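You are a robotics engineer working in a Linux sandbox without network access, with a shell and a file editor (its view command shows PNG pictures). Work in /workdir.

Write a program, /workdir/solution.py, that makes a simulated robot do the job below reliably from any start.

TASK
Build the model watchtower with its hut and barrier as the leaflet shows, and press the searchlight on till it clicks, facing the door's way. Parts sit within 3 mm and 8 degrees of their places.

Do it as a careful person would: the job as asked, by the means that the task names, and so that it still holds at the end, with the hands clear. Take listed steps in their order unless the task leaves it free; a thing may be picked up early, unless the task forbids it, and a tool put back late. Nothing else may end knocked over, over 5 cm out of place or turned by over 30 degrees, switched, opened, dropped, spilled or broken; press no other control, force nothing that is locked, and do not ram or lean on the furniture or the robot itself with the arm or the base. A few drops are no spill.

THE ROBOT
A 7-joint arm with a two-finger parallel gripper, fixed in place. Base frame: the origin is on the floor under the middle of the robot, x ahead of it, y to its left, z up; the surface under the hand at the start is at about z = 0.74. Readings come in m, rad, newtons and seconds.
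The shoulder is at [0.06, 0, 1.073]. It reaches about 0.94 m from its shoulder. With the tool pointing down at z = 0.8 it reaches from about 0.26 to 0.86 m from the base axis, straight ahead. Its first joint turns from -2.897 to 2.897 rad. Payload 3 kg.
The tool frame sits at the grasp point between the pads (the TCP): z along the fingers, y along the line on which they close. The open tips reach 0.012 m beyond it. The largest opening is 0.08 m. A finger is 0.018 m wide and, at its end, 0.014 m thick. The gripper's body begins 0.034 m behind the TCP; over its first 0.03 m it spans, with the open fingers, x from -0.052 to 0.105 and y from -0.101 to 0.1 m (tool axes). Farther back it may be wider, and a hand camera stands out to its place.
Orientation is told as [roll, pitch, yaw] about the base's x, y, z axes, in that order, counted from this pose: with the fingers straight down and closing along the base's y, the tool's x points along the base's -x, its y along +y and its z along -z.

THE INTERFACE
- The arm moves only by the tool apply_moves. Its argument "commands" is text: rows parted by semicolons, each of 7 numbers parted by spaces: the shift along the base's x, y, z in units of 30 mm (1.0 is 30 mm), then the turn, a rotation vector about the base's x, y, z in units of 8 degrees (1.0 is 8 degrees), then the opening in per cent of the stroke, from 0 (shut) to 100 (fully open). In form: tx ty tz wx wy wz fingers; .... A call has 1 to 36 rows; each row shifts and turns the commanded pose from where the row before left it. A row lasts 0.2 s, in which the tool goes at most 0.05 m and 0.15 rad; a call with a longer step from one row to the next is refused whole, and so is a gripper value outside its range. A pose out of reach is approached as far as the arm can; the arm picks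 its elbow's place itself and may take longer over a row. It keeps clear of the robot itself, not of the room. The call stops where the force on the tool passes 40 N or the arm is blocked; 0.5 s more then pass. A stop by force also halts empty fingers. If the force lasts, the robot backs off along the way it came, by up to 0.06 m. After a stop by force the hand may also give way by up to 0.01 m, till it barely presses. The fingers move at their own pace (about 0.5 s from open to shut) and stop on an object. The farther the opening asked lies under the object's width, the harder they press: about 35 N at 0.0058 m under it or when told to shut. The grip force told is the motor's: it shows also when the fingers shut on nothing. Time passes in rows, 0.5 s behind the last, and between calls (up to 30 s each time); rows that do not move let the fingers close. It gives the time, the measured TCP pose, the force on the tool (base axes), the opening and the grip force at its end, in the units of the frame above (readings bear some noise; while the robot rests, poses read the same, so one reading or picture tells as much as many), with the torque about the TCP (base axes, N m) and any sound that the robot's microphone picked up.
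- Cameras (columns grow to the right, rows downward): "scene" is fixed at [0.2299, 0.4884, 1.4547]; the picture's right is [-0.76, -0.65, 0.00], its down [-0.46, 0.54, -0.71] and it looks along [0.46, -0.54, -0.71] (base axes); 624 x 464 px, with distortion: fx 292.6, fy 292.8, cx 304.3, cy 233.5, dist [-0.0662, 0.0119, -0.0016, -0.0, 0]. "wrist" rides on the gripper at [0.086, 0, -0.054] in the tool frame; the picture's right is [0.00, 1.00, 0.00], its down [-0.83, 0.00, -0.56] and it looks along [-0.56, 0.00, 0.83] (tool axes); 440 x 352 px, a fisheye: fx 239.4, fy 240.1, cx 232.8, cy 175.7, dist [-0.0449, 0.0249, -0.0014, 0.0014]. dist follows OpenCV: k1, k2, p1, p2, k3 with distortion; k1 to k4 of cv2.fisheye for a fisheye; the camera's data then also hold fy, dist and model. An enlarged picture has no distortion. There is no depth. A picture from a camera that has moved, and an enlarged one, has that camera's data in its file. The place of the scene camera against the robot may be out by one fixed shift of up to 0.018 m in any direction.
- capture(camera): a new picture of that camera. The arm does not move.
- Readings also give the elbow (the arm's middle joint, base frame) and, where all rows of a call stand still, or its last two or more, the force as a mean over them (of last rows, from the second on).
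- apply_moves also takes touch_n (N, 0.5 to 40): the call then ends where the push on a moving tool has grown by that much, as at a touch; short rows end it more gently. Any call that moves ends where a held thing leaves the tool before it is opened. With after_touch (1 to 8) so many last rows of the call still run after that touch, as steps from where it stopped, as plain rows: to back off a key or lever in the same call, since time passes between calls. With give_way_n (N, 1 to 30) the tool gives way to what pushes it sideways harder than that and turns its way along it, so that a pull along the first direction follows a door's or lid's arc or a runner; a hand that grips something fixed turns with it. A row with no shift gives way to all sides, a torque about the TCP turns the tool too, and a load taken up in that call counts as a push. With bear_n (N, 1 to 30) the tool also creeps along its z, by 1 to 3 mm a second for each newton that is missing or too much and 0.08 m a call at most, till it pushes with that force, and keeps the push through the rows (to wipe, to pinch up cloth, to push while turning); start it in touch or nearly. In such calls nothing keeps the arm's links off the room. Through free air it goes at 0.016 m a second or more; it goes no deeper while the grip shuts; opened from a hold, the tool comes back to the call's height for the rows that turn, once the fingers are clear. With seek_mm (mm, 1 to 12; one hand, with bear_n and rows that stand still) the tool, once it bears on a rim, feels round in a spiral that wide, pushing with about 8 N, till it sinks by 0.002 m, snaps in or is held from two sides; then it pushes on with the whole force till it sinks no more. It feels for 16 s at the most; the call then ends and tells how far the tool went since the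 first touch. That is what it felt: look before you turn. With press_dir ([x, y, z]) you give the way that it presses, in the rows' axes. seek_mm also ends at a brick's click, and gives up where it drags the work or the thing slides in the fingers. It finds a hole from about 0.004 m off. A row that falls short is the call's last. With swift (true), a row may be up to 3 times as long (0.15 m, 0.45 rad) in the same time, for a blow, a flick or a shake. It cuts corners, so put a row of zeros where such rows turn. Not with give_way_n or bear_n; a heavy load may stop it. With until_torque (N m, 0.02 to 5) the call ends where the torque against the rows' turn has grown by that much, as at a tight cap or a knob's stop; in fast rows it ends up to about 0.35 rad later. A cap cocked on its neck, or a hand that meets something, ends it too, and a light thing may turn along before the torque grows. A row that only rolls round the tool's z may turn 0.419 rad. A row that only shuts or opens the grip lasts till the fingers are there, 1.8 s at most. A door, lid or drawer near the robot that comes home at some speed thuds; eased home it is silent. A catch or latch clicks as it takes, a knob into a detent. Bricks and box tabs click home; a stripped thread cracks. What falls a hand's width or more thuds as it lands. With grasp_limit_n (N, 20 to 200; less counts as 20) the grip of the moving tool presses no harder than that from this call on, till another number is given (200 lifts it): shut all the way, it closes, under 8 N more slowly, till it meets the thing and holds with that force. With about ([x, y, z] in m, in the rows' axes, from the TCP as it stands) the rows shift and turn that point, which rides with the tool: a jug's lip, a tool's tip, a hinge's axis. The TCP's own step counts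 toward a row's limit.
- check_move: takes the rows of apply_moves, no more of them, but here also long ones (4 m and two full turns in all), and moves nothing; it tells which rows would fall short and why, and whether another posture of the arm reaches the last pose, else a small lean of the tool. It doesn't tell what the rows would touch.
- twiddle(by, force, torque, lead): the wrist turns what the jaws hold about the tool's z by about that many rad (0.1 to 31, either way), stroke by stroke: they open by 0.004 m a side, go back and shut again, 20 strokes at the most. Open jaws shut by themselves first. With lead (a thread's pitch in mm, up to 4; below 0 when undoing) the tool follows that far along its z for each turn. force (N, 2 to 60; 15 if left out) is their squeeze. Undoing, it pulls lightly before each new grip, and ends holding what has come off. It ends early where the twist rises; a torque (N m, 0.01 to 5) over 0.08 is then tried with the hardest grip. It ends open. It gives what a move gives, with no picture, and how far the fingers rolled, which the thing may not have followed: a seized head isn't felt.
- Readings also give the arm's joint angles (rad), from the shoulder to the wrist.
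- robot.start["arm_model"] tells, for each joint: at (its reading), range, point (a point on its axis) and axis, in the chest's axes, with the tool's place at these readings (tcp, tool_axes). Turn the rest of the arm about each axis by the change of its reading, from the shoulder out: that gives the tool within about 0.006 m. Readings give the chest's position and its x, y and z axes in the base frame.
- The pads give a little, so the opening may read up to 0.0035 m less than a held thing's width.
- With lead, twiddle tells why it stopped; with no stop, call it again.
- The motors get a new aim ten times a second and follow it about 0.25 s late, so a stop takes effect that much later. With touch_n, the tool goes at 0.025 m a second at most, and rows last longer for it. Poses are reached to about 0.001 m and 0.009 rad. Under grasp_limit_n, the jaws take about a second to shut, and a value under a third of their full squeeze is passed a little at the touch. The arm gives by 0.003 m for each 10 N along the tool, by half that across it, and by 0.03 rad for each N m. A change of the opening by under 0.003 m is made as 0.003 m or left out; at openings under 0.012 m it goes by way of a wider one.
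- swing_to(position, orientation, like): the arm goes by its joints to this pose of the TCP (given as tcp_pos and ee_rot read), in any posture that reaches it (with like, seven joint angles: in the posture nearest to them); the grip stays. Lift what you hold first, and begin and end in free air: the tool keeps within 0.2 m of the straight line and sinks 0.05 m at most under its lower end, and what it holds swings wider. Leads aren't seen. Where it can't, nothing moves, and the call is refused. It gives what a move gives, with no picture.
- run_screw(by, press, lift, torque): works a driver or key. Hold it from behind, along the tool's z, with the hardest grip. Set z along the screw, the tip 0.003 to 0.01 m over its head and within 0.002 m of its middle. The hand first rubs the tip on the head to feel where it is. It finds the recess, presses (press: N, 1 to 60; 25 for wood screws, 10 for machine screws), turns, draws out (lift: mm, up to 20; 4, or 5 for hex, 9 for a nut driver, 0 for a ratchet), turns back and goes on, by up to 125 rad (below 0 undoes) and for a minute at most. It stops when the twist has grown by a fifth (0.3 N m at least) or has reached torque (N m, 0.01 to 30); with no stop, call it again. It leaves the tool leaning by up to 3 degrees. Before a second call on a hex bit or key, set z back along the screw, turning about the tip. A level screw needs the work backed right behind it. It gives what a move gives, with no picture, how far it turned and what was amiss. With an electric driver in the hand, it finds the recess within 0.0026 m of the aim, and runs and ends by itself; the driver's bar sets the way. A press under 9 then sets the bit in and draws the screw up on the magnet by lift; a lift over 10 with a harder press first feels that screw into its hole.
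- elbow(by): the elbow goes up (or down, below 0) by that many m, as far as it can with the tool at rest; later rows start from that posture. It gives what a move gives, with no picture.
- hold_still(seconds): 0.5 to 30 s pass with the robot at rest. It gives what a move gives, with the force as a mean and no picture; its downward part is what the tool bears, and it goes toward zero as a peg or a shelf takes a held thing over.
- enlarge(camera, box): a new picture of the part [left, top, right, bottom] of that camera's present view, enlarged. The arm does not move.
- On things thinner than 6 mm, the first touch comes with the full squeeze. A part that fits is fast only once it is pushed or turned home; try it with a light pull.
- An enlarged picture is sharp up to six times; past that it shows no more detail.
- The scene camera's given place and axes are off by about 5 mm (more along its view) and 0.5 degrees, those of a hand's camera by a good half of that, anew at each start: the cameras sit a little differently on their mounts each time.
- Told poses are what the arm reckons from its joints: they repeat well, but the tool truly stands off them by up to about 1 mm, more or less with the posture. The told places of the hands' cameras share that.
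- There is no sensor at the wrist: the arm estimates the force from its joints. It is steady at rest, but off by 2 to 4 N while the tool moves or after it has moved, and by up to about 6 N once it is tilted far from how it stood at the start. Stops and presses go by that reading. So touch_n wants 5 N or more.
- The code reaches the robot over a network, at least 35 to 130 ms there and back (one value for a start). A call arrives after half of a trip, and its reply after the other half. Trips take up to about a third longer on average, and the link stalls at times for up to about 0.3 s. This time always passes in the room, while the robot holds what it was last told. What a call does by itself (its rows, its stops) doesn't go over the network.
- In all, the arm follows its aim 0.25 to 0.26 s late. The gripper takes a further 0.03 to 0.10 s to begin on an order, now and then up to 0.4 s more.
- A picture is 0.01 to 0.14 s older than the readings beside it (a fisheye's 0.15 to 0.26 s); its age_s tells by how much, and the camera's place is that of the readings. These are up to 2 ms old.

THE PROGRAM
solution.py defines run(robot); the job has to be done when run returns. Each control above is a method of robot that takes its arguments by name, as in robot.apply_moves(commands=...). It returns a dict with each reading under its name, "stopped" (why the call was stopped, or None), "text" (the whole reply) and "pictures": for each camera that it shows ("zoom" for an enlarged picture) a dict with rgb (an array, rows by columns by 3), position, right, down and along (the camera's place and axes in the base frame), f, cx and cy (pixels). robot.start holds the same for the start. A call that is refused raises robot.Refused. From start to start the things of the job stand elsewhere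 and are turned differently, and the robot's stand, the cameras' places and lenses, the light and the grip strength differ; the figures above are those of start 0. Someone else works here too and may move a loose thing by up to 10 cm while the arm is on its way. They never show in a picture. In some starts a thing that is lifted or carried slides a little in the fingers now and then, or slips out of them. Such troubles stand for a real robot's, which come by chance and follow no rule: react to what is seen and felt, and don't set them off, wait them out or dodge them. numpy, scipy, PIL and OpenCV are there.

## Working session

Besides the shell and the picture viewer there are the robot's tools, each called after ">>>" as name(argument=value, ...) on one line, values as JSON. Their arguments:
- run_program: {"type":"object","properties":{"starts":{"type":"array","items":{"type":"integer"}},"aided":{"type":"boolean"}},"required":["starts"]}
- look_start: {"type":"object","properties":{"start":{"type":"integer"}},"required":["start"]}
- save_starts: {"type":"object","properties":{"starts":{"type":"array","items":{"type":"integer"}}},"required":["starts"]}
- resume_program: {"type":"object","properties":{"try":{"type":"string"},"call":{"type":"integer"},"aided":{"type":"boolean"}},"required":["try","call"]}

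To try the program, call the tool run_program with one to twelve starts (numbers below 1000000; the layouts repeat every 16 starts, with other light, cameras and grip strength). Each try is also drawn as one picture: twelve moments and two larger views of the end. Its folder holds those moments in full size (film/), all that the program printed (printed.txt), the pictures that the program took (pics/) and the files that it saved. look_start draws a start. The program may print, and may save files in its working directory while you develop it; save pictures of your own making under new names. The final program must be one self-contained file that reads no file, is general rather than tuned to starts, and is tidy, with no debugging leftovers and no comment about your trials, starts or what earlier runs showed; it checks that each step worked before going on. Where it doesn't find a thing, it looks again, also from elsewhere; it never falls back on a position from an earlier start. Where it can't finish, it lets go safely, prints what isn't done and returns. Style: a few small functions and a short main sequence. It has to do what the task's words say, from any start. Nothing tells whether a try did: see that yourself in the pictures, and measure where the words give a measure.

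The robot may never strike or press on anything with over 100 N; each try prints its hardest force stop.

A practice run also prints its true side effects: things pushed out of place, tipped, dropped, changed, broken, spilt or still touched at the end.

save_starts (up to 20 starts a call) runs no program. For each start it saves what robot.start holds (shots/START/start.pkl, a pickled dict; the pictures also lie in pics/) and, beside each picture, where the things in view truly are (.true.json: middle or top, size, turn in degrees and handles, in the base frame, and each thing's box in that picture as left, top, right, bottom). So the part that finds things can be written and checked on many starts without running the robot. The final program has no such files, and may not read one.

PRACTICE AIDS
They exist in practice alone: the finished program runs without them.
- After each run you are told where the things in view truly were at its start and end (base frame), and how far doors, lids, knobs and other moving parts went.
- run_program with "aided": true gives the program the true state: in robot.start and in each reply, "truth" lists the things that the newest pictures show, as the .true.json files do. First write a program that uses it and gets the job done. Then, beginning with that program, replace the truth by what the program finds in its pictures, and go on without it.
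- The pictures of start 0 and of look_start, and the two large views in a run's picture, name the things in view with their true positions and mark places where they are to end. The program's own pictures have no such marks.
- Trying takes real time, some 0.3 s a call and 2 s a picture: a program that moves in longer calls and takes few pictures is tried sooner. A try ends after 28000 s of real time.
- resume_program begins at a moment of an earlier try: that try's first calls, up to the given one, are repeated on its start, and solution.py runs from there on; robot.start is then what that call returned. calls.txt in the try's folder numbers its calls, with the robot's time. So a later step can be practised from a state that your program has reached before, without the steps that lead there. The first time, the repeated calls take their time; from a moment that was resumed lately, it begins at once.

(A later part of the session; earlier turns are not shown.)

```bash
cd /workdir; cat src/5_bench.py src/6_plan.py
```

```text
# ---------------------------------------------------------------- the bench: where things are, and ways round them

FOLD = np.array([0, -1, 0, 0.6, 0, 0, 0])
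ROOMY, TIGHT = 12 * MM, 4 * MM


def cloud_of(poses, without=None):
    """Points on things, each with the extra room to be left round it."""
    extra = {LEAFLET: 8 * MM, WALLS: 10 * MM, SCENE_CAMERA: 20 * MM}
    return np.vstack([np.c_[carry(pose, part.shape.cloud), np.full(len(part.shape.cloud), extra.get(part, 0))]
                      for part, pose in poses.items() if part is not without])


def off_robot(tool):
    """The level distance from the tool to the robot's column or, if they are nearer, the posts behind that."""
    x, y = tool[:2, 3]
    return min(np.hypot(x, y), np.hypot(x + 0.25, abs(y) - 0.3))


class Bench:
    """What is known of the scene, with moves and looks that respect it."""

    def __init__(self, robot):
        self.arm = Arm(robot)
        self.poses = {SCENE_CAMERA: frame(robot.start["pictures"]["scene"]["position"])}
        self.built, self.lost = [BASE], {}
        self.held, self.grasp, self.span = None, None, 0
        self.mount = np.eye(4)
        self.surveys = 0
        self.failures = collections.Counter()

    @property
    def floor(self):
        """The height above which nothing unseen can stand."""
        return TABLE + (0.075 if LEAFLET in self.poses else 0.28)

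    @property
    def obstacles(self):
        """The poses of things to keep clear of. Till it is found, a part that got lost may sit askew on its seat."""
        model = {part: self.poses[part] for part in self.built if part in self.poses}
        for part in STEPS:
            if self.surveys and part not in self.poses and part is not self.held and part.under in model:
                model[part] = raised(model[part.under] @ part.seat, part.peg_height)
        return self.poses | model

    def on_table(self, places, margin=0):
        """Which places lie on the table before the leaflet, this far or more from its edges."""
        x, y, _ = carry(inverse(self.poses[LEAFLET]), places).T
        return (np.abs(x) < 0.55 - margin) & (np.abs(y + 0.2) < 0.37 - margin)

    def tiles(self, place):
        """Places to look down on so as to see all of the table, the nearest to the given one first."""
        tiles = carry(self.poses[LEAFLET], [(x, y, 0.01) for x in (-0.3, 0, 0.3) for y in (-0.34, -0.08)])
        return sorted(tiles, key=lambda tile: np.linalg.norm(tile - place))

    def middle(self, part):
        return carry(self.poses[part], part.shape.middle)

    def seat(self, part):
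        return self.poses[part.under] @ part.seat

    def lose(self, part, place):
        """Notes that a part must be looked for anew, beginning at this place."""
        self.poses.pop(part, None)
        self.lost[part] = place

    def load(self, tool):
        return [(self.held.shape, tool @ inverse(self.grasp))] if self.held else []

    def lowest(self, tool):
        return min(carry(pose, shape.corners)[:, 2].min() for shape, pose in hand(tool, STROKE) + self.load(tool))

    def slack(self, bodies, cloud, joints=None, fingers=1):
        """Room (m) left round (shape, pose) bodies and, given its joints, the arm, beyond what they need.

        Spare room round the fingers is multiplied by the given factor.
        """
        least = 0.05
        for shape, pose in bodies:
            lowest = carry(pose, shape.corners)[:, 2].min()
            near = cloud[cloud[:, 2] > lowest - 0.05]
            near = near[np.sum((near[:, :3] - carry(pose, shape.middle)) ** 2, axis=1) < (shape.radius + 0.05) ** 2]
            gaps = -shape.depth(carry(inverse(pose), near[:, :3])) - near[:, 3] if len(near) else [1]
            room = min(np.min(gaps), lowest - TABLE) - (4 * MM if shape is PALM else 1.5 * MM)
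            least = min(least, room * (fingers if shape is FINGER and room > 0 else 1))
        if joints is not None:
            balls = self.arm.link_balls(joints)
            high = cloud[cloud[:, 2] > balls[:, 2].min() - 0.13]
            if len(high):
                least = min(least, (cdist(balls, high[:, :3]) - high[:, 3]).min() - 0.068)
        return least

    def rooms_between(self, first, last, cloud):
        """The room round the arm, the hand and its load along the joints' straight line, and the poses on it."""
        line = np.linspace(first, last, int(np.abs(last - first).max() / 0.04) + 2)
        tools, opening = self.arm.chain(line)[2], max(self.arm.width, self.arm.opening)
        return [self.slack(hand(tool, opening) + self.load(tool), cloud, q) for tool, q in zip(tools, line)], tools

    def lifted(self, tool, height, inward):
        """The tool raised till all of the hand is above a height, and drawn toward the robot by a share of that."""
        rise = max(0, height - self.lowest(tool))
        return frame((*(-inward * rise * unit(tool[:2, 3])), rise)) @ tool

    def crossing_clear(self, stations, cloud, room):
        for first, last in zip(stations, stations[1:]):
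            rooms, tools = self.rooms_between(first, last, cloud)
            if min(rooms) < room or min(map(self.lowest, tools)) < self.floor - 0.012 or min(map(off_robot, tools)) < 0.22:
                return False
        return True

    def way_to(self, goal, posture, room=ROOMY):
        return self.way_between([self.arm.tool, goal], [self.arm.joints, posture], room)

    def way_between(self, poses, ends, room=ROOMY):
        """Poses over two tool poses, as low as leaves the way clear, and joint angles between; or None."""
        cloud = cloud_of(self.obstacles)
        for fold, height, inward in itertools.product((0, 0.35, 0.7), np.arange(self.floor, 1.2, 0.045), (0, 0.6)):
            tools = [self.lifted(tool, height, inward) for tool in poses]
            stations, ease = self.arm.solve(tools, ends)
            if fold:
                stations = np.insert(stations, 1, (stations + fold * FOLD).clip(*(self.arm.limits + [0.1, -0.1]).T), axis=0)
            if ease.min() > -0.5 and self.crossing_clear(stations, cloud, room):
                legs = [self.rooms_between(low, high, cloud)[0] for low, high in zip(ends, stations[[0, -1]])]
                if all(min(leg) > min(leg[0] - MM, 0) for leg in legs):
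                    return tools, stations
        return None

    def travel(self, goal, posture, way=None):
        """Up, across by the joints, and down to the goal."""
        way = way or self.way_to(goal, posture) or self.way_to(goal, posture, TIGHT)
        if way is None:
            raise Trouble("there is no clear way for the arm")
        (above_start, above_goal), stations = way
        self.glide(above_start, stations[0])
        if np.abs(self.arm.joints - stations[0]).max() > 0.3:
            (above_start, above_goal), stations = self.way_to(goal, posture) or way
            self.glide(above_start, stations[0])
        stages = np.vstack([np.linspace(first, last, int(np.abs(last - first).max() / 1.2) + 2)[1:]
                            for first, last in zip(stations, stations[1:])])
        for pose, joints in zip([*self.arm.chain(stages)[2][:-1], above_goal], stages):
            self.check(self.arm.swing(pose, joints))
        self.glide(goal, posture)

    def glide(self, pose, joints):
        """Goes straight to a near pose; with a leaning elbow by the joints, as rows would not keep its lean."""
        if apart(self.arm.tool, pose)[0] > 2 * MM:
            self.check(self.arm.swing(pose, joints) if abs(joints[TWIST]) > 0.4 else self.arm.follow([pose]))

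    def mind_forearm(self, goal):
        """The arm picks its elbow's place itself; makes sure that it can go on to the goal as it leans now."""
        if self.slack([], cloud_of(self.obstacles), self.arm.solve([goal], self.arm.joints)[0][0]) < -4 * MM:
            raise FellShort("the forearm would touch something")

    def move(self, poses, **options):
        self.check(self.arm.follow(poses, **options))

    def check(self, stopped=None):
        if self.held and self.arm.width < self.span - 6 * MM:
            part, self.held = self.held, None
            self.lose(part, self.arm.tool[:3, 3])
            raise Trouble(f"the {part.name} left the fingers")
        if stopped:
            raise (FellShort if stopped is SHORT else Trouble)(f"the arm stopped: {stopped}")

    def screens(self, eye, point, radius):
        """The known things that may stand between an eye and the ball about a point."""
        return [(part.shape, pose) for part, pose in self.poses.items()
                if np.linalg.norm(np.cross(self.middle(part) - eye, unit(point - eye))) < part.shape.radius + 1.5 * radius]

    def snap(self, point, radius):
        """A view of the ball about a point from where the hand is."""
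        tool = self.arm.tool
        screens = hand(tool, self.arm.width) + self.load(tool) + self.screens((tool @ CAMERA)[:3, 3], point, radius)
        return View(self.arm.picture(point, radius), self.mount, screens)

    def viewpoints(self, point, side, distance, slant, target):
        """Reachable, clear tool poses and postures that see the point, the ones nearest to the wish first."""
        lead = 6 * DEG
        sight = carry(CAMERA, [0, -np.sin(lead), np.cos(lead)]) - CAMERA[:3, 3]
        wishes = sorted(itertools.product(np.arange(-180, 180, 20), (0, -12, 12, -24, 24), (1, 1.25, 1.6)),
                        key=lambda wish: abs(wish[0]) / 30 + abs(wish[1]) / 15 + 4 * (wish[2] - 1))
        tools = []
        for turn, more, farther in wishes:
            tool = spin(side + turn * DEG) @ frame(turn=(0, 34 * DEG - lead - slant - more * DEG, 0)) @ DOWN
            tools.append(frame(point - carry(tool, CAMERA[:3, 3] + sight * distance * farther)) @ tool)
        cloud, (joints, ease) = cloud_of(self.obstacles), self.arm.postures(tools, twists=[0])
        probes = point + 12 * MM * np.vstack([np.eye(3), -np.eye(3)[:2]])
        for tool, posture in itertools.compress(zip(tools, joints), ease > 0.05):
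            eye = (tool @ CAMERA)[:3, 3]
            hidden = any(part.shape.hides(carry(inverse(pose), probes), carry(inverse(pose), eye)).any()
                         for part, pose in self.poses.items() if target not in (part, ANYTHING))
            roomy = self.lowest(tool) > self.floor and off_robot(tool) > 0.32
            if roomy and not hidden and self.slack(hand(tool, STROKE), cloud, posture) > 0.015:
                yield tool, posture

    def look(self, point, radius, side=None, distance=0.28, slant=40 * DEG, target=None):
        """Goes to see the point, looking toward the bearing side if it can; gives a list of one view or none."""
        side = bearing(point) if side is None else side
        for tool, posture in itertools.islice(self.viewpoints(point, side, distance, slant, target), 5):
            way = self.way_to(tool, posture)
            if way:
                with contextlib.suppress(FellShort):
                    self.travel(tool, posture, way)
                    return [self.snap(point, radius)]
        return []


# ---------------------------------------------------------------- choosing grasps

Grasps = collections.namedtuple("Grasps", "tools spans costs families")
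Carry = collections.namedtuple("Carry", "grasp span family goal taking leaving postures final dragged", defaults=[False] * 2)
PAD = np.array([(x, 0, z) for x in np.linspace(-8, 8, 9) for z in np.linspace(-7, 11, 10)]) * MM
HAND_CORNERS = np.vstack([carry(pose, shape.corners) for shape, pose in hand(np.eye(4), 0.05)])
BACK, LIFT = 0.06, 0.04


def backed(tool, distance=BACK):
    return tool @ frame((0, 0, -distance))


@functools.cache
def grasps_of(part):
    """Tool poses in the part's axes whose pads sit well; those of a family differ only by a shift."""
    found, families = [], itertools.count()
    for axis, (low, high), rectangles in part.grips:
        faces = np.array(rectangles) * MM
        least, most = faces[..., 0].min(0), faces[..., 1].max(0)
        step = np.clip((most - least).min() / 12, 1.5 * MM, 4 * MM)
        places = np.array([(least[0] / 2 + most[0] / 2 + across * step, height) for across in range(-7, 8)
                           for height in np.arange(least[1] - 6 * MM, most[1] + 10 * MM, step)])
        for sign, tilt in itertools.product((0, np.pi), np.arange(-180, 180, 10) * DEG):
            facing, family = spin((axis - 1) * np.pi / 2 + sign) @ frame(turn=(0, tilt, 0)) @ DOWN, next(families)
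            pads = (places[:, None] + np.delete(carry(facing, PAD), axis, axis=1))[:, :, None]
            shares = ((pads >= faces[..., 0]) & (pads <= faces[..., 1])).all(3).any(2).mean(1)
            for place, share in zip(places, shares / shares.max()):
                cost = 3 * (1 - share) ** 2 + 100 * abs(place[0]) + 15 * abs(place[1] - 0.7 * most[1])
                if share > 0.3 and cost < 3:
                    tool = facing.copy()
                    tool[:3, 3] = np.insert(place, axis, (low + high) / 2 * MM)
                    found.append((tool, (high - low) * MM, cost, family))
    return Grasps(*map(np.array, zip(*sorted(found, key=lambda grasp: grasp[2]))))


class Site:
    """A pose of a part, and what it costs to take it or leave it there with each of the wanted grasps."""

    def __init__(self, bench, part, pose, others, wanted=True):
        self.bench, self.pose, self.grasps = bench, pose, grasps_of(part)
        self.cloud = np.vstack([others, np.pad(carry(pose, part.shape.cloud), ((0, 0), (0, 1)))])
        self.tools = pose @ self.grasps.tools
        self.strain, self.joints = np.full(len(self.tools), np.inf), np.zeros((len(self.tools), 7))
        self.tried = {}
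        ups = self.tools[:, 2]
        usable = wanted & ((ups[:, :3] @ HAND_CORNERS.T).min(1) + ups[:, 3] > TABLE + 1.6 * MM) & (ups[:, 2] < 0.01)
        if usable.any():
            numbers, firsts, family = np.unique(self.grasps.families[usable], return_index=True, return_inverse=True)
            tools = self.tools[usable][firsts]
            joints, ease = bench.arm.postures(tools)
            for near in (backed(tools), raised(tools, LIFT)):
                ease = np.minimum(ease, bench.arm.solve(near, joints)[1] + 0.1)
            strain = 1.5 * np.arccos(-tools[:, 2, 2].clip(-1, 1)) ** 2 + 8 * np.maximum(0, 0.25 - ease) + 0.5 * np.abs(joints[:, TWIST])
            strain += [bench.failures[part, number] for number in numbers]
            self.strain[usable], self.joints[usable] = np.where(ease > 0.02, strain, np.inf)[family], joints[family]

    def room(self, index, opening):
        """The least room at a grasp and on the ways to it and from it."""
        tool = self.tools[index]
        room = self.bench.slack(hand(tool, opening), self.cloud, self.joints[index], fingers=4)
        for near in (backed(tool, BACK / 3), backed(tool, BACK * 2 / 3), backed(tool), raised(tool, LIFT / 2)):
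            if room > 0:
                room = min(room, self.bench.slack(hand(near, opening), self.cloud, fingers=4))
        return room

    def squeeze(self, index):
        """The cost of cramped room at a grasp, and the opening to use. Near grasps that must fail too are struck off."""
        if index not in self.tried:
            self.tried[index] = np.inf, 0
            for more, cost in ((6 * MM, 2), (10 * MM, 0.5), (16 * MM, 0)):
                opening = self.grasps.spans[index] + more
                room = self.room(index, opening)
                if room <= 0:
                    break
                self.tried[index] = min(self.tried[index], (cost + 3 * max(0, 1 - room / (10 * MM)), opening))
            if self.tried[index][0] == np.inf:
                near = np.linalg.norm(self.tools[:, :3, 3] - self.tools[index, :3, 3], axis=1) <= -room
                self.strain[near & (self.grasps.families == self.grasps.families[index])] = np.inf
        return self.tried[index]


def best_carry(source, targets, thrift=0.5):
    """A cheap grasp that serves both at the source and at one of the targets, or None."""
    grasps = source.grasps
    costs = np.array([grasps.costs + source.strain + target.strain
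                      + 0.1 * np.abs(source.joints - target.joints).max(1) for target in targets])
    least, best = np.inf, None
    for number, index in zip(*np.unravel_index(np.argsort(costs, axis=None), costs.shape)):
        cost, target = costs[number, index], targets[number]
        if cost == np.inf or best and cost >= least - thrift:
            break
        if source.strain[index] + target.strain[index] < np.inf and cost + target.squeeze(index)[0] < least:
            (here, taking), (there, leaving) = source.squeeze(index), target.squeeze(index)
            if cost + here + there < least:
                least = cost + here + there
                best = Carry(grasps.tools[index], grasps.spans[index], grasps.families[index], target.pose,
                             taking, leaving, (source.joints[index], target.joints[index]))
    return best


def passable_carry(bench, part, source, targets):
    """The best carry for which the arm, with the part in its fingers, has a clear way; or None."""
    laden = copy.copy(bench)
    laden.held, laden.poses = part, {other: pose for other, pose in bench.poses.items() if other is not part}
    while plan := best_carry(source, targets):
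        laden.grasp = plan.grasp
        tools = [raised(source.pose @ plan.grasp, LIFT), backed(raised(plan.goal, 0.01) @ plan.grasp)]
        if laden.way_between(tools, bench.arm.solve(tools, plan.postures)[0]):
            return plan
        for target in targets:
            target.strain[source.grasps.families == plan.family] = np.inf
    return None


def usable(site):
    return best_carry(site, [site], np.inf) is not None


def poses_at_step(bench, part):
    """Where things will be when it is this part's turn."""
    poses = bench.obstacles
    for earlier in STEPS[:STEPS.index(part)]:
        if earlier not in bench.built:
            poses[earlier] = poses[earlier.under] @ earlier.seat
    return poses


def free_places(bench, part):
    """Bare places on the table, handy for the arm, as fresh views show them."""
    things = cloud_of({other: pose for other, pose in bench.poses.items() if other not in (part, WALLS, SCENE_CAMERA)})
    grid = np.array([(x, y, -0.01) for x in np.arange(-0.2, 0.21, 0.02) for y in np.arange(-0.2, 0.21, 0.02)])
    for tile in sorted(bench.tiles(bench.middle(BASE)), key=lambda tile: abs(np.hypot(*tile[:2]) - 0.55))[:4]:
        for view in bench.look(tile, 0.22, distance=0.4, slant=18 * DEG, target=ANYTHING):
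            edges, places = unrest(view)[1], tile + grid
            bare = np.all([plain_share(view, edges, places, radius)[0] > 0.95 for radius in (0.01, 0.03, 0.05)], axis=0)
            places = places[bare & bench.on_table(places, 0.11)]
            rooms = cdist(places[:, :2], things[::5, :2]).min(1, initial=1)
            merits = np.minimum(rooms, 0.14) - 0.6 * np.abs(np.hypot(*places[:, :2].T) - 0.58)
            for _ in range(3):
                if len(places) and merits.max() > -1:
                    place = places[merits.argmax()]
                    merits[np.linalg.norm(places - place, axis=1) < 0.08] = -1
                    yield place


def stopover(bench, part, source, seats, later):
    """A carry to a free place from which the part can go to its seat, or at least lies more nearly upright."""
    now, upright = cloud_of(bench.obstacles, part), source.pose[2, 2]
    takeable, seatable = source.strain < np.inf, np.any([seat.strain < np.inf for seat in seats], axis=0)
    rests = sorted((same for rest in part.rests for same in part.alike(rest)[:4 if rest[2, 2] < 0.99 else 1]),
                   key=lambda rest: -rest[2, 2])
    places = []
    for place in free_places(bench, part):
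        places.append(place)
        for rest, turn in itertools.product(rests, np.arange(0, 360, 30) * DEG):
            pose = frame(place) @ spin(bearing(place) + turn) @ rest
            if rest[2, 2] > upright - 0.2 and best_carry(Site(bench, part, pose, later, seatable), seats, np.inf):
                plan = passable_carry(bench, part, source, [Site(bench, part, pose, now, takeable)])
                if plan:
                    return plan
    for rest, place in itertools.product(rests, places):
        if rest[2, 2] > upright - 0.2:
            turned = [frame(place) @ spin(turn) @ rest for turn in np.arange(0, 360, 60) * DEG]
            plan = passable_carry(bench, part, source, [Site(bench, part, pose, now, takeable) for pose in turned])
            if plan:
                return plan
    return None


def pinches(part, pose):
    """Tool poses that lean out from the robot and close on two flanks of a part, squarely or not; and the widths."""
    points, normals = carry(pose, part.shape.spots), part.shape.normals @ pose[:3, :3].T
    middle, found = carry(pose, part.shape.middle), []
    for turn, tilt, roll, short, rise in itertools.product(range(-60, 61, 10), (20, 30, 40, 50), (0, np.pi),
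                                                           (0, 8, 16, 24), (17, 20, 25, 31, 38, 46)):
        leaning = spin(bearing(middle) + turn * DEG) @ frame((-short * MM, 0, 0), (0, -tilt * DEG, 0))
        tool = frame((*middle[:2], TABLE + rise * MM)) @ leaning @ spin(roll) @ DOWN
        x, y, z = carry(inverse(tool), points).T
        between = (np.abs(x) < 9 * MM) & (np.abs(z - 2 * MM) < 9 * MM)
        hold = min(np.maximum(0, sign * normals[between] @ tool[:3, 1] - 0.8).sum() for sign in (1, -1))
        if hold > 0.3:
            found.append((hold, tool @ frame((0, (y[between].min() + y[between].max()) / 2, 0)), np.ptp(y[between])))
    return [(tool, width) for _, tool, width in sorted(found, key=lambda pinch: -pinch[0])]


def dragging(bench, part):
    """A way to pinch a far part that no true grasp reaches and to drag it a little toward the robot, or None."""
    pose, cloud, others = bench.poses[part], cloud_of(bench.obstacles), cloud_of(bench.obstacles, part)
    found = pinches(part, pose) if np.hypot(*pose[:2, 3]) > 0.7 else []
    joints, ease = bench.arm.postures([tool for tool, _ in found]) if found else ([], np.zeros(0))
    for number in np.flatnonzero(ease > 0.02):
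        (tool, width), posture, family = found[number], joints[number], -1 - number
        opening = min(width + 14 * MM, STROKE)
        rooms = (bench.slack(hand(backed(tool, way), opening), cloud, posture) for way in np.linspace(0, BACK, 4))
        if bench.failures[part, family] or any(room < 0 for room in rooms):
            continue
        for turn in (0, 30, -30, 60, -60):
            shifts = [frame(carry(spin(bearing(pose[:, 3]) + turn * DEG), (-way, 0, 0))) for way in (0.02, 0.04, 0.06)]
            ends = bench.arm.solve([shift @ tool for shift in shifts], posture)[0]
            moved = [hand(shift @ tool, opening) + [(part.shape, raised(shift @ pose, 4 * MM))] for shift in shifts]
            if all(bench.slack(bodies, others, end) > 0 for bodies, end in zip(moved, ends)):
                return Carry(inverse(pose) @ tool, width, family, shifts[-1] @ pose, opening, opening,
                             (posture, ends[-1]), dragged=True)
    return None


def next_carry(bench, part):
    """The next carry of a part: to its seat if it is its turn and one grasp serves, else to a stopover or nearer."""
    poses = poses_at_step(bench, part)
    later, source = cloud_of(poses, part), Site(bench, part, bench.poses[part], cloud_of(bench.obstacles, part))
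    fit_to_press = part is not LAMP or grasps_of(part).tools[:, 2, 2] < -np.cos(25 * DEG)
    seats = [Site(bench, part, pose, later, fit_to_press) for pose in part.alike(poses[part.under] @ part.seat)]
    due = all(earlier in bench.built for earlier in STEPS[:STEPS.index(part)])
    direct = due and passable_carry(bench, part, source, seats)
    if direct:
        return direct._replace(final=True)
    return stopover(bench, part, source, seats, later) if usable(source) else dragging(bench, part)


def shut_in(bench, part):
    """Whether the model, once built up to this part's step, would keep the arm from the part."""
    return not usable(Site(bench, part, bench.poses[part], cloud_of(poses_at_step(bench, part), part)))
```

```bash
cd /workdir; cat src/7_find.py
```

```text
# ---------------------------------------------------------------- finding things

SURE = 0.58


def lawns(view):
    """Places in a view that may be the base's grass, the largest first."""
    pixels = np.dstack(np.meshgrid(*map(np.arange, view.size)))
    _, redness, yellowness = np.moveaxis(tints(view, pixels), -1, 0)
    grass = ((yellowness > 0.25) & (redness < 0.02)).astype(np.uint8)
    grass = cv2.morphologyEx(grass, cv2.MORPH_CLOSE, np.ones((7, 7)))
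    _, _, sizes, middles = cv2.connectedComponentsWithStats(grass)
    places = view.on_level(middles, TABLE + 0.022)
    areas = sizes[:, cv2.CC_STAT_AREA] / np.array([view.scale(place) for place in places]) ** 2
    return [places[i] for i in np.argsort(-areas) if 0.002 < areas[i] < 0.05 and 0.3 < np.hypot(*places[i, :2]) < 1]


def overviews(bench):
    """The scene camera's view, then wrist views from high up all along the table."""
    height, width = bench.arm.robot.start["pictures"]["scene"]["rgb"].shape[:2]
    yield View(bench.arm.robot.enlarge(camera="scene", box=[0, 0, width, height])["pictures"]["zoom"])
    for turn in (0, 35, -35, 70, -70):
        place = carry(spin(bearing(bench.arm.rest_tool[:, 3]) + turn * DEG), (0.62, 0, TABLE))
        yield from bench.look(place, 0.3, distance=0.45, slant=25 * DEG)


def find_base(bench):
    for view in overviews(bench):
        for place in lawns(view)[:3]:
            for near in bench.look(place, 0.18, distance=0.42, slant=25 * DEG):
                found = searched(BASE.shape, stances(BASE, BASE.rests[:1], 3 * DEG), near, place, 0.08, 4 * MM, 4)
                found = [fitted(BASE.shape, fitted(BASE.shape, pose, [near], FREE), [near], FREE) for pose in found]
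                for pose in sorted(found, key=lambda pose: -match(BASE.shape, pose, [near])):
                    grass, road = (tint_of(BASE.shape, pose, [near], colour)[2] for colour in ("green", "grey"))
                    if match(BASE.shape, pose, [near]) > SURE and grass - road > 0.15:
                        bench.poses[BASE] = levelled(raised(pose, TABLE - pose[2, 3]))
                        return
    raise Trouble("the base is not to be seen")


def find_leaflet(bench):
    """The leaflet stands behind the parts; it tells where the table and the walls are."""
    for turn in (0, -20, 20, -40, 40):
        side = bearing(bench.middle(BASE)) + turn * DEG
        place = carry(spin(side), (0.92, 0, TABLE + 0.13))
        facings = [spin(side + angle * DEG) @ frame((0, -0.07, TABLE)) for angle in range(-150, -29, 2)]
        for radius in (0.35, 0.12):
            for view in bench.look(place, 0.45, side, 0.6, 60 * DEG, ANYTHING):
                found = searched(LEAFLET.shape, facings, view, place, radius, 8 * MM, 4)
                pose = max((fitted(LEAFLET.shape, pose, [view], reaches=5 * REACHES) for pose in found),
                           key=lambda pose: evidence(LEAFLET.shape, pose, [view], 3 * MM))
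                place = carry(pose, LEAFLET.shape.middle)
                confirmed, total = edge_support(LEAFLET.shape, pose, [view], 3 * MM)
                if confirmed > max(0.68 * total, 0.9):
                    bench.poses[LEAFLET] = bench.poses[WALLS] = pose
                    return
    raise Trouble("the leaflet is not to be seen")


def calibrate(bench):
    """Looks at the base from all sides to learn how the wrist camera sits on the hand."""
    place = bench.middle(BASE)
    views = [view for side, slant, distance in ((-100, 45, 0.26), (-45, 55, 0.28), (0, 35, 0.22), (50, 50, 0.26),
                                                (110, 40, 0.24), (170, 35, 0.26))
             for view in bench.look(place, 0.11, bearing(place) + side * DEG, distance, slant * DEG, BASE)]
    bench.mount, bench.poses[BASE] = mount_error(BASE.shape, bench.poses[BASE], views)


def door_of(part, pose, views):
    """The quarter turns of the pose that the door's colour in the views leaves possible."""
    if part not in (HUT, DOOR):
        return [pose]
    turns = [pose @ spin(quarter * np.pi / 2) for quarter in range(4)]
    redness = np.array([tint_of(part.shape, turn, views, "red")[1] for turn in turns])
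    return [turns[np.nanargmax(redness)]] if (redness > 0.3).any() else list(itertools.compress(turns, np.isnan(redness)))


def on_foot(pose):
    """Whether a part in this pose stands upright on the table."""
    return pose[2, 2] > 0.999 and pose[2, 3] < TABLE + 4 * MM


def grounded(part, pose):
    """The pose at the height of the table, if the part seems to lie on that."""
    gap = carry(pose, part.shape.corners)[:, 2].min() - TABLE
    return raised(pose, -gap) if gap < 4 * MM else pose


def confirm(bench, part, pose, views):
    """Looks at a part from other sides, if need be for its door. Notes its pose if that holds, and tells whether."""
    place, views = carry(pose, part.shape.middle), list(views)
    side = bearing(place - views[0].eye)
    side -= np.copysign(100 * DEG, wrapped(side - bearing(place)))
    for count in range(4):
        views += bench.look(place, part.shape.radius + 0.02, side, target=part)
        pose = fitted(part.shape, pose, views, LOOSE if on_foot(pose) else ASKEW)
        ways = door_of(part, pose, views)
        if match(part.shape, pose, views) < SURE or not ways:
            return False
        if len(ways) == 1:
            break
        sides = sorted((bearing(way[:, 1]) for way in ways), key=lambda toward: abs(wrapped(toward - bearing(place))))
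        side = sides[count % len(sides)]
    bench.poses[part] = grounded(part, ways[0])
    return True


def inspect(bench, spot):
    """Finds out which loose part lies at a spot, if any."""
    loose = [part for part in STEPS if part not in bench.built]
    for turn, slant in ((-45, 38), (45, 25)):
        for view in bench.look(spot, 0.08, bearing(spot) + turn * DEG, slant=slant * DEG):
            sightings = []
            for part in loose:
                rests = part.rests if part is LAMP or bench.surveys and part not in bench.poses else part.rests[:1]
                found = searched(part.shape, stances(part, rests, 6 * DEG), view, spot, 0.05, keep=1 + len(rests))
                sightings += [(part, fitted(part.shape, pose, [view])) for pose in found]
            for part, pose in sorted(sightings, key=lambda s: -evidence(s[0].shape, s[1], [view]))[:3]:
                known = part in bench.poses and apart(pose, bench.poses[part])[0] < 8 * MM
                if not known and evidence(part.shape, pose, [view]) > 0.02 and confirm(bench, part, pose, [view]):
                    return


def explained(bench, eye, spot):
    """Whether a known loose part lies on the ray from the eye through a spot."""
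    beyond = spot + 0.05 * unit(spot - eye)
    return any(part.shape.hides(carry(inverse(pose), [beyond]), carry(inverse(pose), eye), 8 * MM)[0]
               for part, pose in bench.poses.items() if part in STEPS and part not in bench.built)


def spots_about(bench, place, turn):
    """Eyes and the spots they see where a part may lie, first about a place and then all over; doubtful ones last."""
    later = []
    for tile in [np.r_[place[:2], TABLE + 0.01], *bench.tiles(place)]:
        for view in bench.look(tile, 0.22, bearing(tile) + turn, 0.4, 18 * DEG + abs(turn) / 8, ANYTHING):
            likely, doubtful = ([(view.eye, spot) for spot in spots if bench.on_table(spot)] for spots in lone_corners(view))
            later += doubtful
            yield from likely
    yield from sorted(later, key=lambda seen: np.linalg.norm(seen[1] - place))[:12]


def survey(bench, place, turn):
    """Searches the table from a place outward, with views turned so far, till all parts are known."""
    tried = []
    for eye, spot in spots_about(bench, place, turn):
        if all(np.linalg.norm(spot - other) > 0.02 for other in tried) and not explained(bench, eye, spot):
            tried.append(spot)
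            inspect(bench, spot)
            if all(part in bench.poses for part in STEPS):
                break
    bench.surveys += 1


def near_model(bench, place):
    return (np.abs(carry(inverse(bench.poses[BASE]), place)[:2]) < [0.125, 0.105]).all()


def search_model(bench, part, turn):
    """Looks for a lost part askew on its own seat, and then on the base's top."""
    sites = [(bench.seat(part), part.rests[:1], 0.02)] if part.under in bench.built else []
    sites.append((raised(bench.poses[BASE], 22 * MM - part.peg_height), part.rests, 0.1))
    for site, rests, radius in sites:
        place = raised(site, part.peg_height)[:3, 3]
        for view in bench.look(place, radius + 0.04, bearing(place) + turn, 0.3, 35 * DEG, ANYTHING):
            lying = [raised(stance, place[2] - TABLE) for stance in stances(part, rests, 8 * DEG)]
            found = [fitted(part.shape, pose, [view], ASKEW, reaches=np.r_[2 * REACHES[:4], REACHES])
                     for pose in searched(part.shape, lying, view, place, radius, 3 * MM, 8)]
            pose = max(found, key=lambda pose: evidence(part.shape, pose, [view]))
            note("seen", part, pose, pose, [view])
            if evidence(part.shape, pose, [view]) > 0.02 and confirm(bench, part, pose, [view]):
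                return


def find_lost(bench):
    """Looks for the parts whose poses are not known, on the table and on the model, from one side after another."""
    for turn in np.array([0, 80, -80]) * DEG:
        if bench.lost:
            survey(bench, next(iter(bench.lost.values())), turn)
        for part, place in bench.lost.items():
            if part not in bench.poses and near_model(bench, place):
                search_model(bench, part, turn)
        bench.lost = {part: place for part, place in bench.lost.items() if part not in bench.poses}


def astray(bench, part):
    """Whether looks, from where the hand is and then from the road's side, show that a part is not where it is noted."""
    pose, place, radius = bench.poses[part], bench.middle(part), part.shape.radius + 0.025
    views = [bench.snap(place, radius)]
    for turn in (0, 70, -70, None):
        seen = fitted(part.shape, pose, views, FREE)
        note("after", part, pose, seen, views)
        gap, twist = apart(seen, pose)
        if evidence(part.shape, seen, views) > 0.02 and gap < 4 * MM and twist < 5 * DEG:
            ways = door_of(part, seen, views)
            if len(ways) < 2 or turn is None:
                return not any(np.allclose(way, seen) for way in ways)
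        if turn is not None:
            views += bench.look(place, radius, bearing(bench.poses[BASE][:, 1]) + turn * DEG, 0.22, 50 * DEG, part)
    return len(views) > 1 and edge_support(part.shape, pose, views)[1] > 0.15


def review(bench):
    """Finds the base anew and checks the topmost parts on it; those off their seats count as lost."""
    place = bench.middle(BASE)
    views = bench.look(place + (0, 0, 0.04), 0.2, bearing(bench.poses[BASE][:, 1]), 0.42, 40 * DEG, ANYTHING)
    if views:
        seen = relocated(BASE.shape, bench.poses[BASE], views, 0.11, turns=np.arange(-30, 31, 3) * DEG)
        note("seen", BASE, bench.poses[BASE], seen, views)
        if match(BASE.shape, seen, views) > SURE and apart(seen, bench.poses[BASE])[0] > 4 * MM:
            bench.poses[BASE] = levelled(raised(seen, TABLE - seen[2, 3]))
            for part in bench.built[1:]:
                bench.poses[part] = bench.seat(part)
    for part in bench.built[:0:-1]:
        if all(other.under is not part for other in bench.built) and astray(bench, part):
            bench.built.remove(part)
            bench.lose(part, bench.middle(part))
```

```bash
cd /workdir; cat src/8_build.py
```

```text
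# ---------------------------------------------------------------- taking and putting

IN_HAND = np.array([5 * MM, 1.5 * MM, 5 * MM, 1 * DEG, 8 * DEG, 1 * DEG])
STANDING = np.array([4 * MM, 4 * MM, 1.5 * MM, 0.3 * DEG, 0.3 * DEG, 4 * DEG])
SIDEWAYS = [frame((0, y * MM, 0)) for y in (0, -3, 3)]
SLIDES = [frame((x * MM, 0, z * MM), (0, turn * DEG, 0))
          for x, z, turn in itertools.product((-5, 0, 5), (-5, 0, 5, 10), (-24, -12, 0, 12, 24))]
FEELERS = np.array([(0, 0), (1.5, 0), (-1.5, 0), (0, 1.5), (0, -1.5), (3, 0), (-3, 0)]) * MM


def note(*words):
    pass


def approach(bench, tool, posture):
    """Travels to stand back from a tool pose, in the posture meant for it."""
    bench.travel(backed(tool), bench.arm.solve([backed(tool)], posture)[0][0])
    bench.mind_forearm(tool)


def let_go(bench, opening):
    """Opens the fingers just enough and draws them back along their length."""
    bench.arm.set_fingers(opening)
    bench.held = None
    bench.arm.follow([backed(bench.arm.tool)], stride=0.015)
    bench.arm.set_fingers(STROKE)


def sight(bench, part, plan):
    """Looks at the part from close by; tells if it lies as the plan supposed."""
    pose = bench.poses[part]
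    bench.arm.set_fingers(STROKE)
    approach(bench, pose @ plan.grasp, plan.postures[0])
    views = [bench.snap(bench.middle(part), part.shape.radius + 0.015)]
    tilting = 1 if on_foot(pose) else 8
    seen = relocated(part.shape, pose, views, 6 * MM, STANDING * [1, 1, 0.3, tilting, tilting, 1])
    note("take", part, pose, seen, views)
    if match(part.shape, seen, views) < 0.5:
        bench.lose(part, bench.middle(part))
        raise Trouble(f"the {part.name} is not where it was")
    bench.poses[part] = grounded(part, seen)
    gap, turn = apart(seen, pose)
    return gap < 4 * MM and turn < 5 * DEG


def pinch(bench, part, plan):
    """Goes in from the near look and shuts the fingers; tells if nothing was in their way."""
    arm, tool = bench.arm, bench.poses[part] @ plan.grasp
    arm.set_fingers(plan.taking)
    stopped = arm.follow([backed(tool, BACK * 0.75), tool], stride=5 * MM, touch_n=10)
    if not stopped:
        arm.set_fingers(plan.span - 0.015)
    note("grip", part, arm.width - plan.span, arm.state)
    return not stopped


def drag(bench, part, plan):
    """Pulls the part over the table to the plan's goal, where it has to be found anew."""
    if pinch(bench, part, plan):
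        bench.arm.follow([plan.goal @ plan.grasp], stride=5 * MM, touch_n=12)
    bench.lose(part, bench.arm.tool[:3, 3])
    let_go(bench, plan.taking)


def grip(bench, part, plan):
    """Takes the part in the fingers and checks its width."""
    arm = bench.arm
    if not pinch(bench, part, plan) or abs(arm.width - plan.span + MM) > 3 * MM:
        bench.lose(part, bench.middle(part))
        let_go(bench, max(plan.taking, arm.width + 6 * MM))
        raise Trouble(f"the fingers did not close on the {part.name}")
    bench.held, bench.grasp, bench.span = part, inverse(bench.poses.pop(part)) @ arm.tool, plan.span


def find_in_fingers(bench, view):
    """Learns how the held part sits in the fingers, unless it is hidden; if it seems to have slid, searches wider."""
    shape, tool = bench.held.shape, bench.arm.tool
    guess, fits = tool @ inverse(bench.grasp), []
    if edge_support(shape, guess, [view])[1] < 0.06:
        return
    for slides in (SIDEWAYS, SLIDES):
        fits += [fitted(shape, tool @ slide @ inverse(bench.grasp), [view], IN_HAND, tool) for slide in slides]
        seen = max(fits, key=lambda pose: evidence(shape, pose, [view]) - 2 * apart(pose, guess)[0])
        if match(shape, seen, [view]) > 0.7:
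            break
    note("held", bench.held, guess, seen, [view])
    if match(shape, seen, [view]) < 0.45:
        raise Trouble(f"the {bench.held.name} cannot be made out in the fingers")
    bench.grasp = inverse(seen) @ tool
    view.screens = [(other, seen if other is shape else pose) for other, pose in view.screens]


def line_up(bench, plan, goal, play):
    """Looks at the held part and at what it is to stand on; gives the goal as that picture shows it."""
    part = bench.held
    middle, below = carry(bench.arm.tool @ inverse(bench.grasp), part.shape.middle), carry(goal, (0, 0, -0.01))
    view = bench.snap((middle + below) / 2, max(part.shape.radius, 0.04) + np.linalg.norm(middle - below) / 2)
    find_in_fingers(bench, view)
    if bench.slack(hand(plan.goal @ bench.grasp, plan.leaving), cloud_of(bench.poses)) < -3 * MM:
        raise Trouble(f"the {part.name} has slid too far in the fingers")
    if not plan.final:
        return goal
    link = inverse(bench.poses[part.under]) @ plan.goal
    seen = fitted(part.under.shape, goal @ inverse(link), [view], play)
    note("support", part.under, goal @ inverse(link), seen, [view])
    confirmed, total = edge_support(part.under.shape, seen, [view])
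    if confirmed < 0.32 * total - 0.03:
        raise Trouble(f"the {part.under.name} is not where it was")
    return levelled(seen @ link) if confirmed > 0.1 else goal


def lower(bench, plan):
    """Brings the held part over its goal and sets it down, feeling for the peg; tells if it found that."""
    arm, part = bench.arm, bench.held
    hover = (part.peg_height if plan.final else 0) + 3 * MM
    force, entered, steps = (15, 6.5 * MM, 0.7 * FEELERS) if part is LAMP and plan.final else (10, 2.8 * MM, FEELERS)
    approach(bench, raised(plan.goal, hover) @ bench.grasp, plan.postures[1])
    goal = line_up(bench, plan, plan.goal, STANDING)
    above = raised(goal, hover + 8 * MM) @ bench.grasp
    stopped = arm.follow([backed(above, 0.04), above, raised(above, -8 * MM)], stride=5 * MM, touch_n=12)
    bench.check()
    for step in [] if stopped else steps:
        goal = line_up(bench, plan, goal, STANDING / 3)
        along_sight = spin(bearing(goal[:3, 3] - carry(arm.tool, CAMERA[:3, 3])))
        tool = frame(carry(along_sight, (*step, 0))) @ goal @ bench.grasp
        note("aim", part, difference(arm.tool, raised(tool, hover)))
        stopped = arm.follow([raised(tool, hover - MM), raised(tool, -5 * MM)], stride=1.5 * MM, touch_n=force)
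        note("down", part, stopped, difference(tool, arm.tool), arm.state)
        bench.check()
        height = arm.tool[2, 3] - tool[2, 3]
        if height < entered or not plan.final:
            return True
        bench.move([raised(arm.tool, max(hover - height, 2 * MM))])
        if height > hover - 0.5 * MM:
            break
    bench.move([raised(arm.tool, 5 * MM), backed(raised(arm.tool, 5 * MM))], stride=0.015)
    return False


def ease_off(arm):
    """Takes back what the arm has given under its push."""
    if arm.upthrust > 5:
        arm.follow([raised(arm.tool, arm.upthrust * 0.27 * MM)], stride=3 * MM)


def push_till_click(arm):
    """Pushes down, a little harder each time, till a click is heard or the push is firm."""
    for _ in range(15):
        if arm.clicked or arm.upthrust > 31 or arm.follow([raised(arm.tool, -1.5 * MM)], stride=MM):
            break
        note("push", arm.upthrust, arm.tool[2, 3], arm.clicked)


def press(bench):
    """Presses on the searchlight, which sits on its pin, with the shut fingertips."""
    arm = bench.arm
    tops = [raised(bench.seat(LAMP), 0.05) @ spin(quarter * np.pi / 2) @ DOWN for quarter in range(4)]
    joints, ease = arm.postures(tops)
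    top = tops[ease.argmax()]
    approach(bench, top, joints[ease.argmax()])
    arm.set_fingers(0)
    arm.follow([raised(top, 0.02), top], stride=3 * MM, touch_n=8)
    push_till_click(arm)
    arm.follow([backed(top)], stride=0.01)
    arm.set_fingers(STROKE)


def verify(bench, part):
    if astray(bench, part):
        bench.lose(part, bench.middle(part))
        raise Trouble(f"the {part.name} does not sit where it should")


def put(bench, plan):
    """Sets the held part down at the plan's goal and lets go."""
    arm, part = bench.arm, bench.held
    arm.clicked = False
    if not any(lower(bench, plan) for _ in range(3)):
        raise Trouble(f"the {part.name} does not go down")
    if part is LAMP and plan.final:
        push_till_click(arm)
    ease_off(arm)
    bench.poses[part] = bench.seat(part) if plan.final else plan.goal
    let_go(bench, plan.leaving)
    if not plan.final:
        verify(bench, part)


def put_back(bench, tool, plan):
    """Sets the held part down where the tool took it or, failing that, right below the hand."""
    arm, part = bench.arm, bench.held
    try:
        approach(bench, raised(tool, 0.02), plan.postures[0])
        arm.follow([raised(tool, 0.02), raised(tool, -0.01)], stride=4 * MM, touch_n=10)
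    except Trouble:
        arm.follow([raised(arm.tool, TABLE - arm.tool[2, 3])], stride=5 * MM, touch_n=8)
    bench.lose(part, arm.tool[:3, 3])
    let_go(bench, plan.taking)


def carry_out(bench, part, plan):
    """Takes the part and puts it as planned. Whatever happens, the hand ends empty."""
    grip(bench, part, plan)
    taken = bench.arm.tool
    try:
        bench.move([raised(taken, LIFT)], stride=0.02)
        put(bench, plan)
    finally:
        if bench.held:
            put_back(bench, taken, plan)


# ---------------------------------------------------------------- the job

def seated(bench, part):
    """Whether a part is known to be on its seat; the searchlight may still stand high on its pin."""
    if part not in bench.poses or part.under not in bench.built:
        return False
    gap, turn = part.off(bench.poses[part], bench.seat(part))
    return gap < (8 if part is LAMP else 4) * MM and turn < 7 * DEG


def candidates(bench, due):
    """Parts worth carrying now: those that the model would shut in, the one that is due, and then its neighbours."""
    if due not in bench.poses:
        raise Trouble(f"the {due.name} is not to be seen")
    later = [part for part in STEPS[STEPS.index(due) + 1:] if part in bench.poses and part not in bench.built]
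    yield from (part for part in later if shut_in(bench, part))
    yield due
    gaps = {part: np.linalg.norm(bench.middle(part) - bench.middle(due)) for part in later}
    yield from (part for part in sorted(later, key=gaps.get) if gaps[part] < 0.13)
    raise Trouble(f"no grasp reaches the {due.name}")


def move_one(bench, due):
    """Moves one part once, for the sake of the part that is due."""
    for part in candidates(bench, due):
        plan = next_carry(bench, part)
        note("plan", part, plan)
        if plan:
            bench.failures[part, plan.family] += 0.5
            if sight(bench, part, plan):
                (drag if plan.dragged else carry_out)(bench, part, plan)
            return


def advance(bench):
    """Finds what is lost, moves a part if need be, and checks off the part that is due once it sits."""
    find_lost(bench)
    due = next(part for part in STEPS if part not in bench.built)
    if not seated(bench, due):
        move_one(bench, due)
    if seated(bench, due):
        bench.poses[due] = bench.seat(due)
        if due is LAMP and not bench.arm.clicked:
            press(bench)
        verify(bench, due)
        bench.built.append(due)


def build(bench):
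    """Works till all parts sit, looking the model over after trouble near it and at the end."""
    for part in STEPS:
        if part not in bench.poses:
            bench.lose(part, bench.middle(BASE) - 0.16 * bench.poses[LEAFLET][:3, 1])
    doubt, idle = False, 0
    while idle < 10:
        count = len(bench.built)
        try:
            if doubt or LAMP in bench.built:
                review(bench)
            doubt = False
            if len(bench.built) > len(STEPS):
                return
            advance(bench)
        except Trouble as trouble:
            note("TROUBLE", trouble)
            print(f"Trying anew: {trouble}.")
            doubt = all(near_model(bench, place) for place in bench.lost.values())
        idle = 0 if len(bench.built) > count else idle + 1
    raise Trouble("ten tries in a row brought no part to its seat")


def run(robot):
    bench = Bench(robot)
    try:
        find_base(bench)
        find_leaflet(bench)
        calibrate(bench)
        build(bench)
    except Trouble as trouble:
        print(f"Giving up: {trouble}.")
    undone = [part.name for part in STEPS if part not in bench.built]
    print(f"Not in place: {', '.join(undone)}." if undone else "All parts are in place.")
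    if not undone and not bench.arm.clicked:
        print("The searchlight was pressed, but not heard to click.")
```

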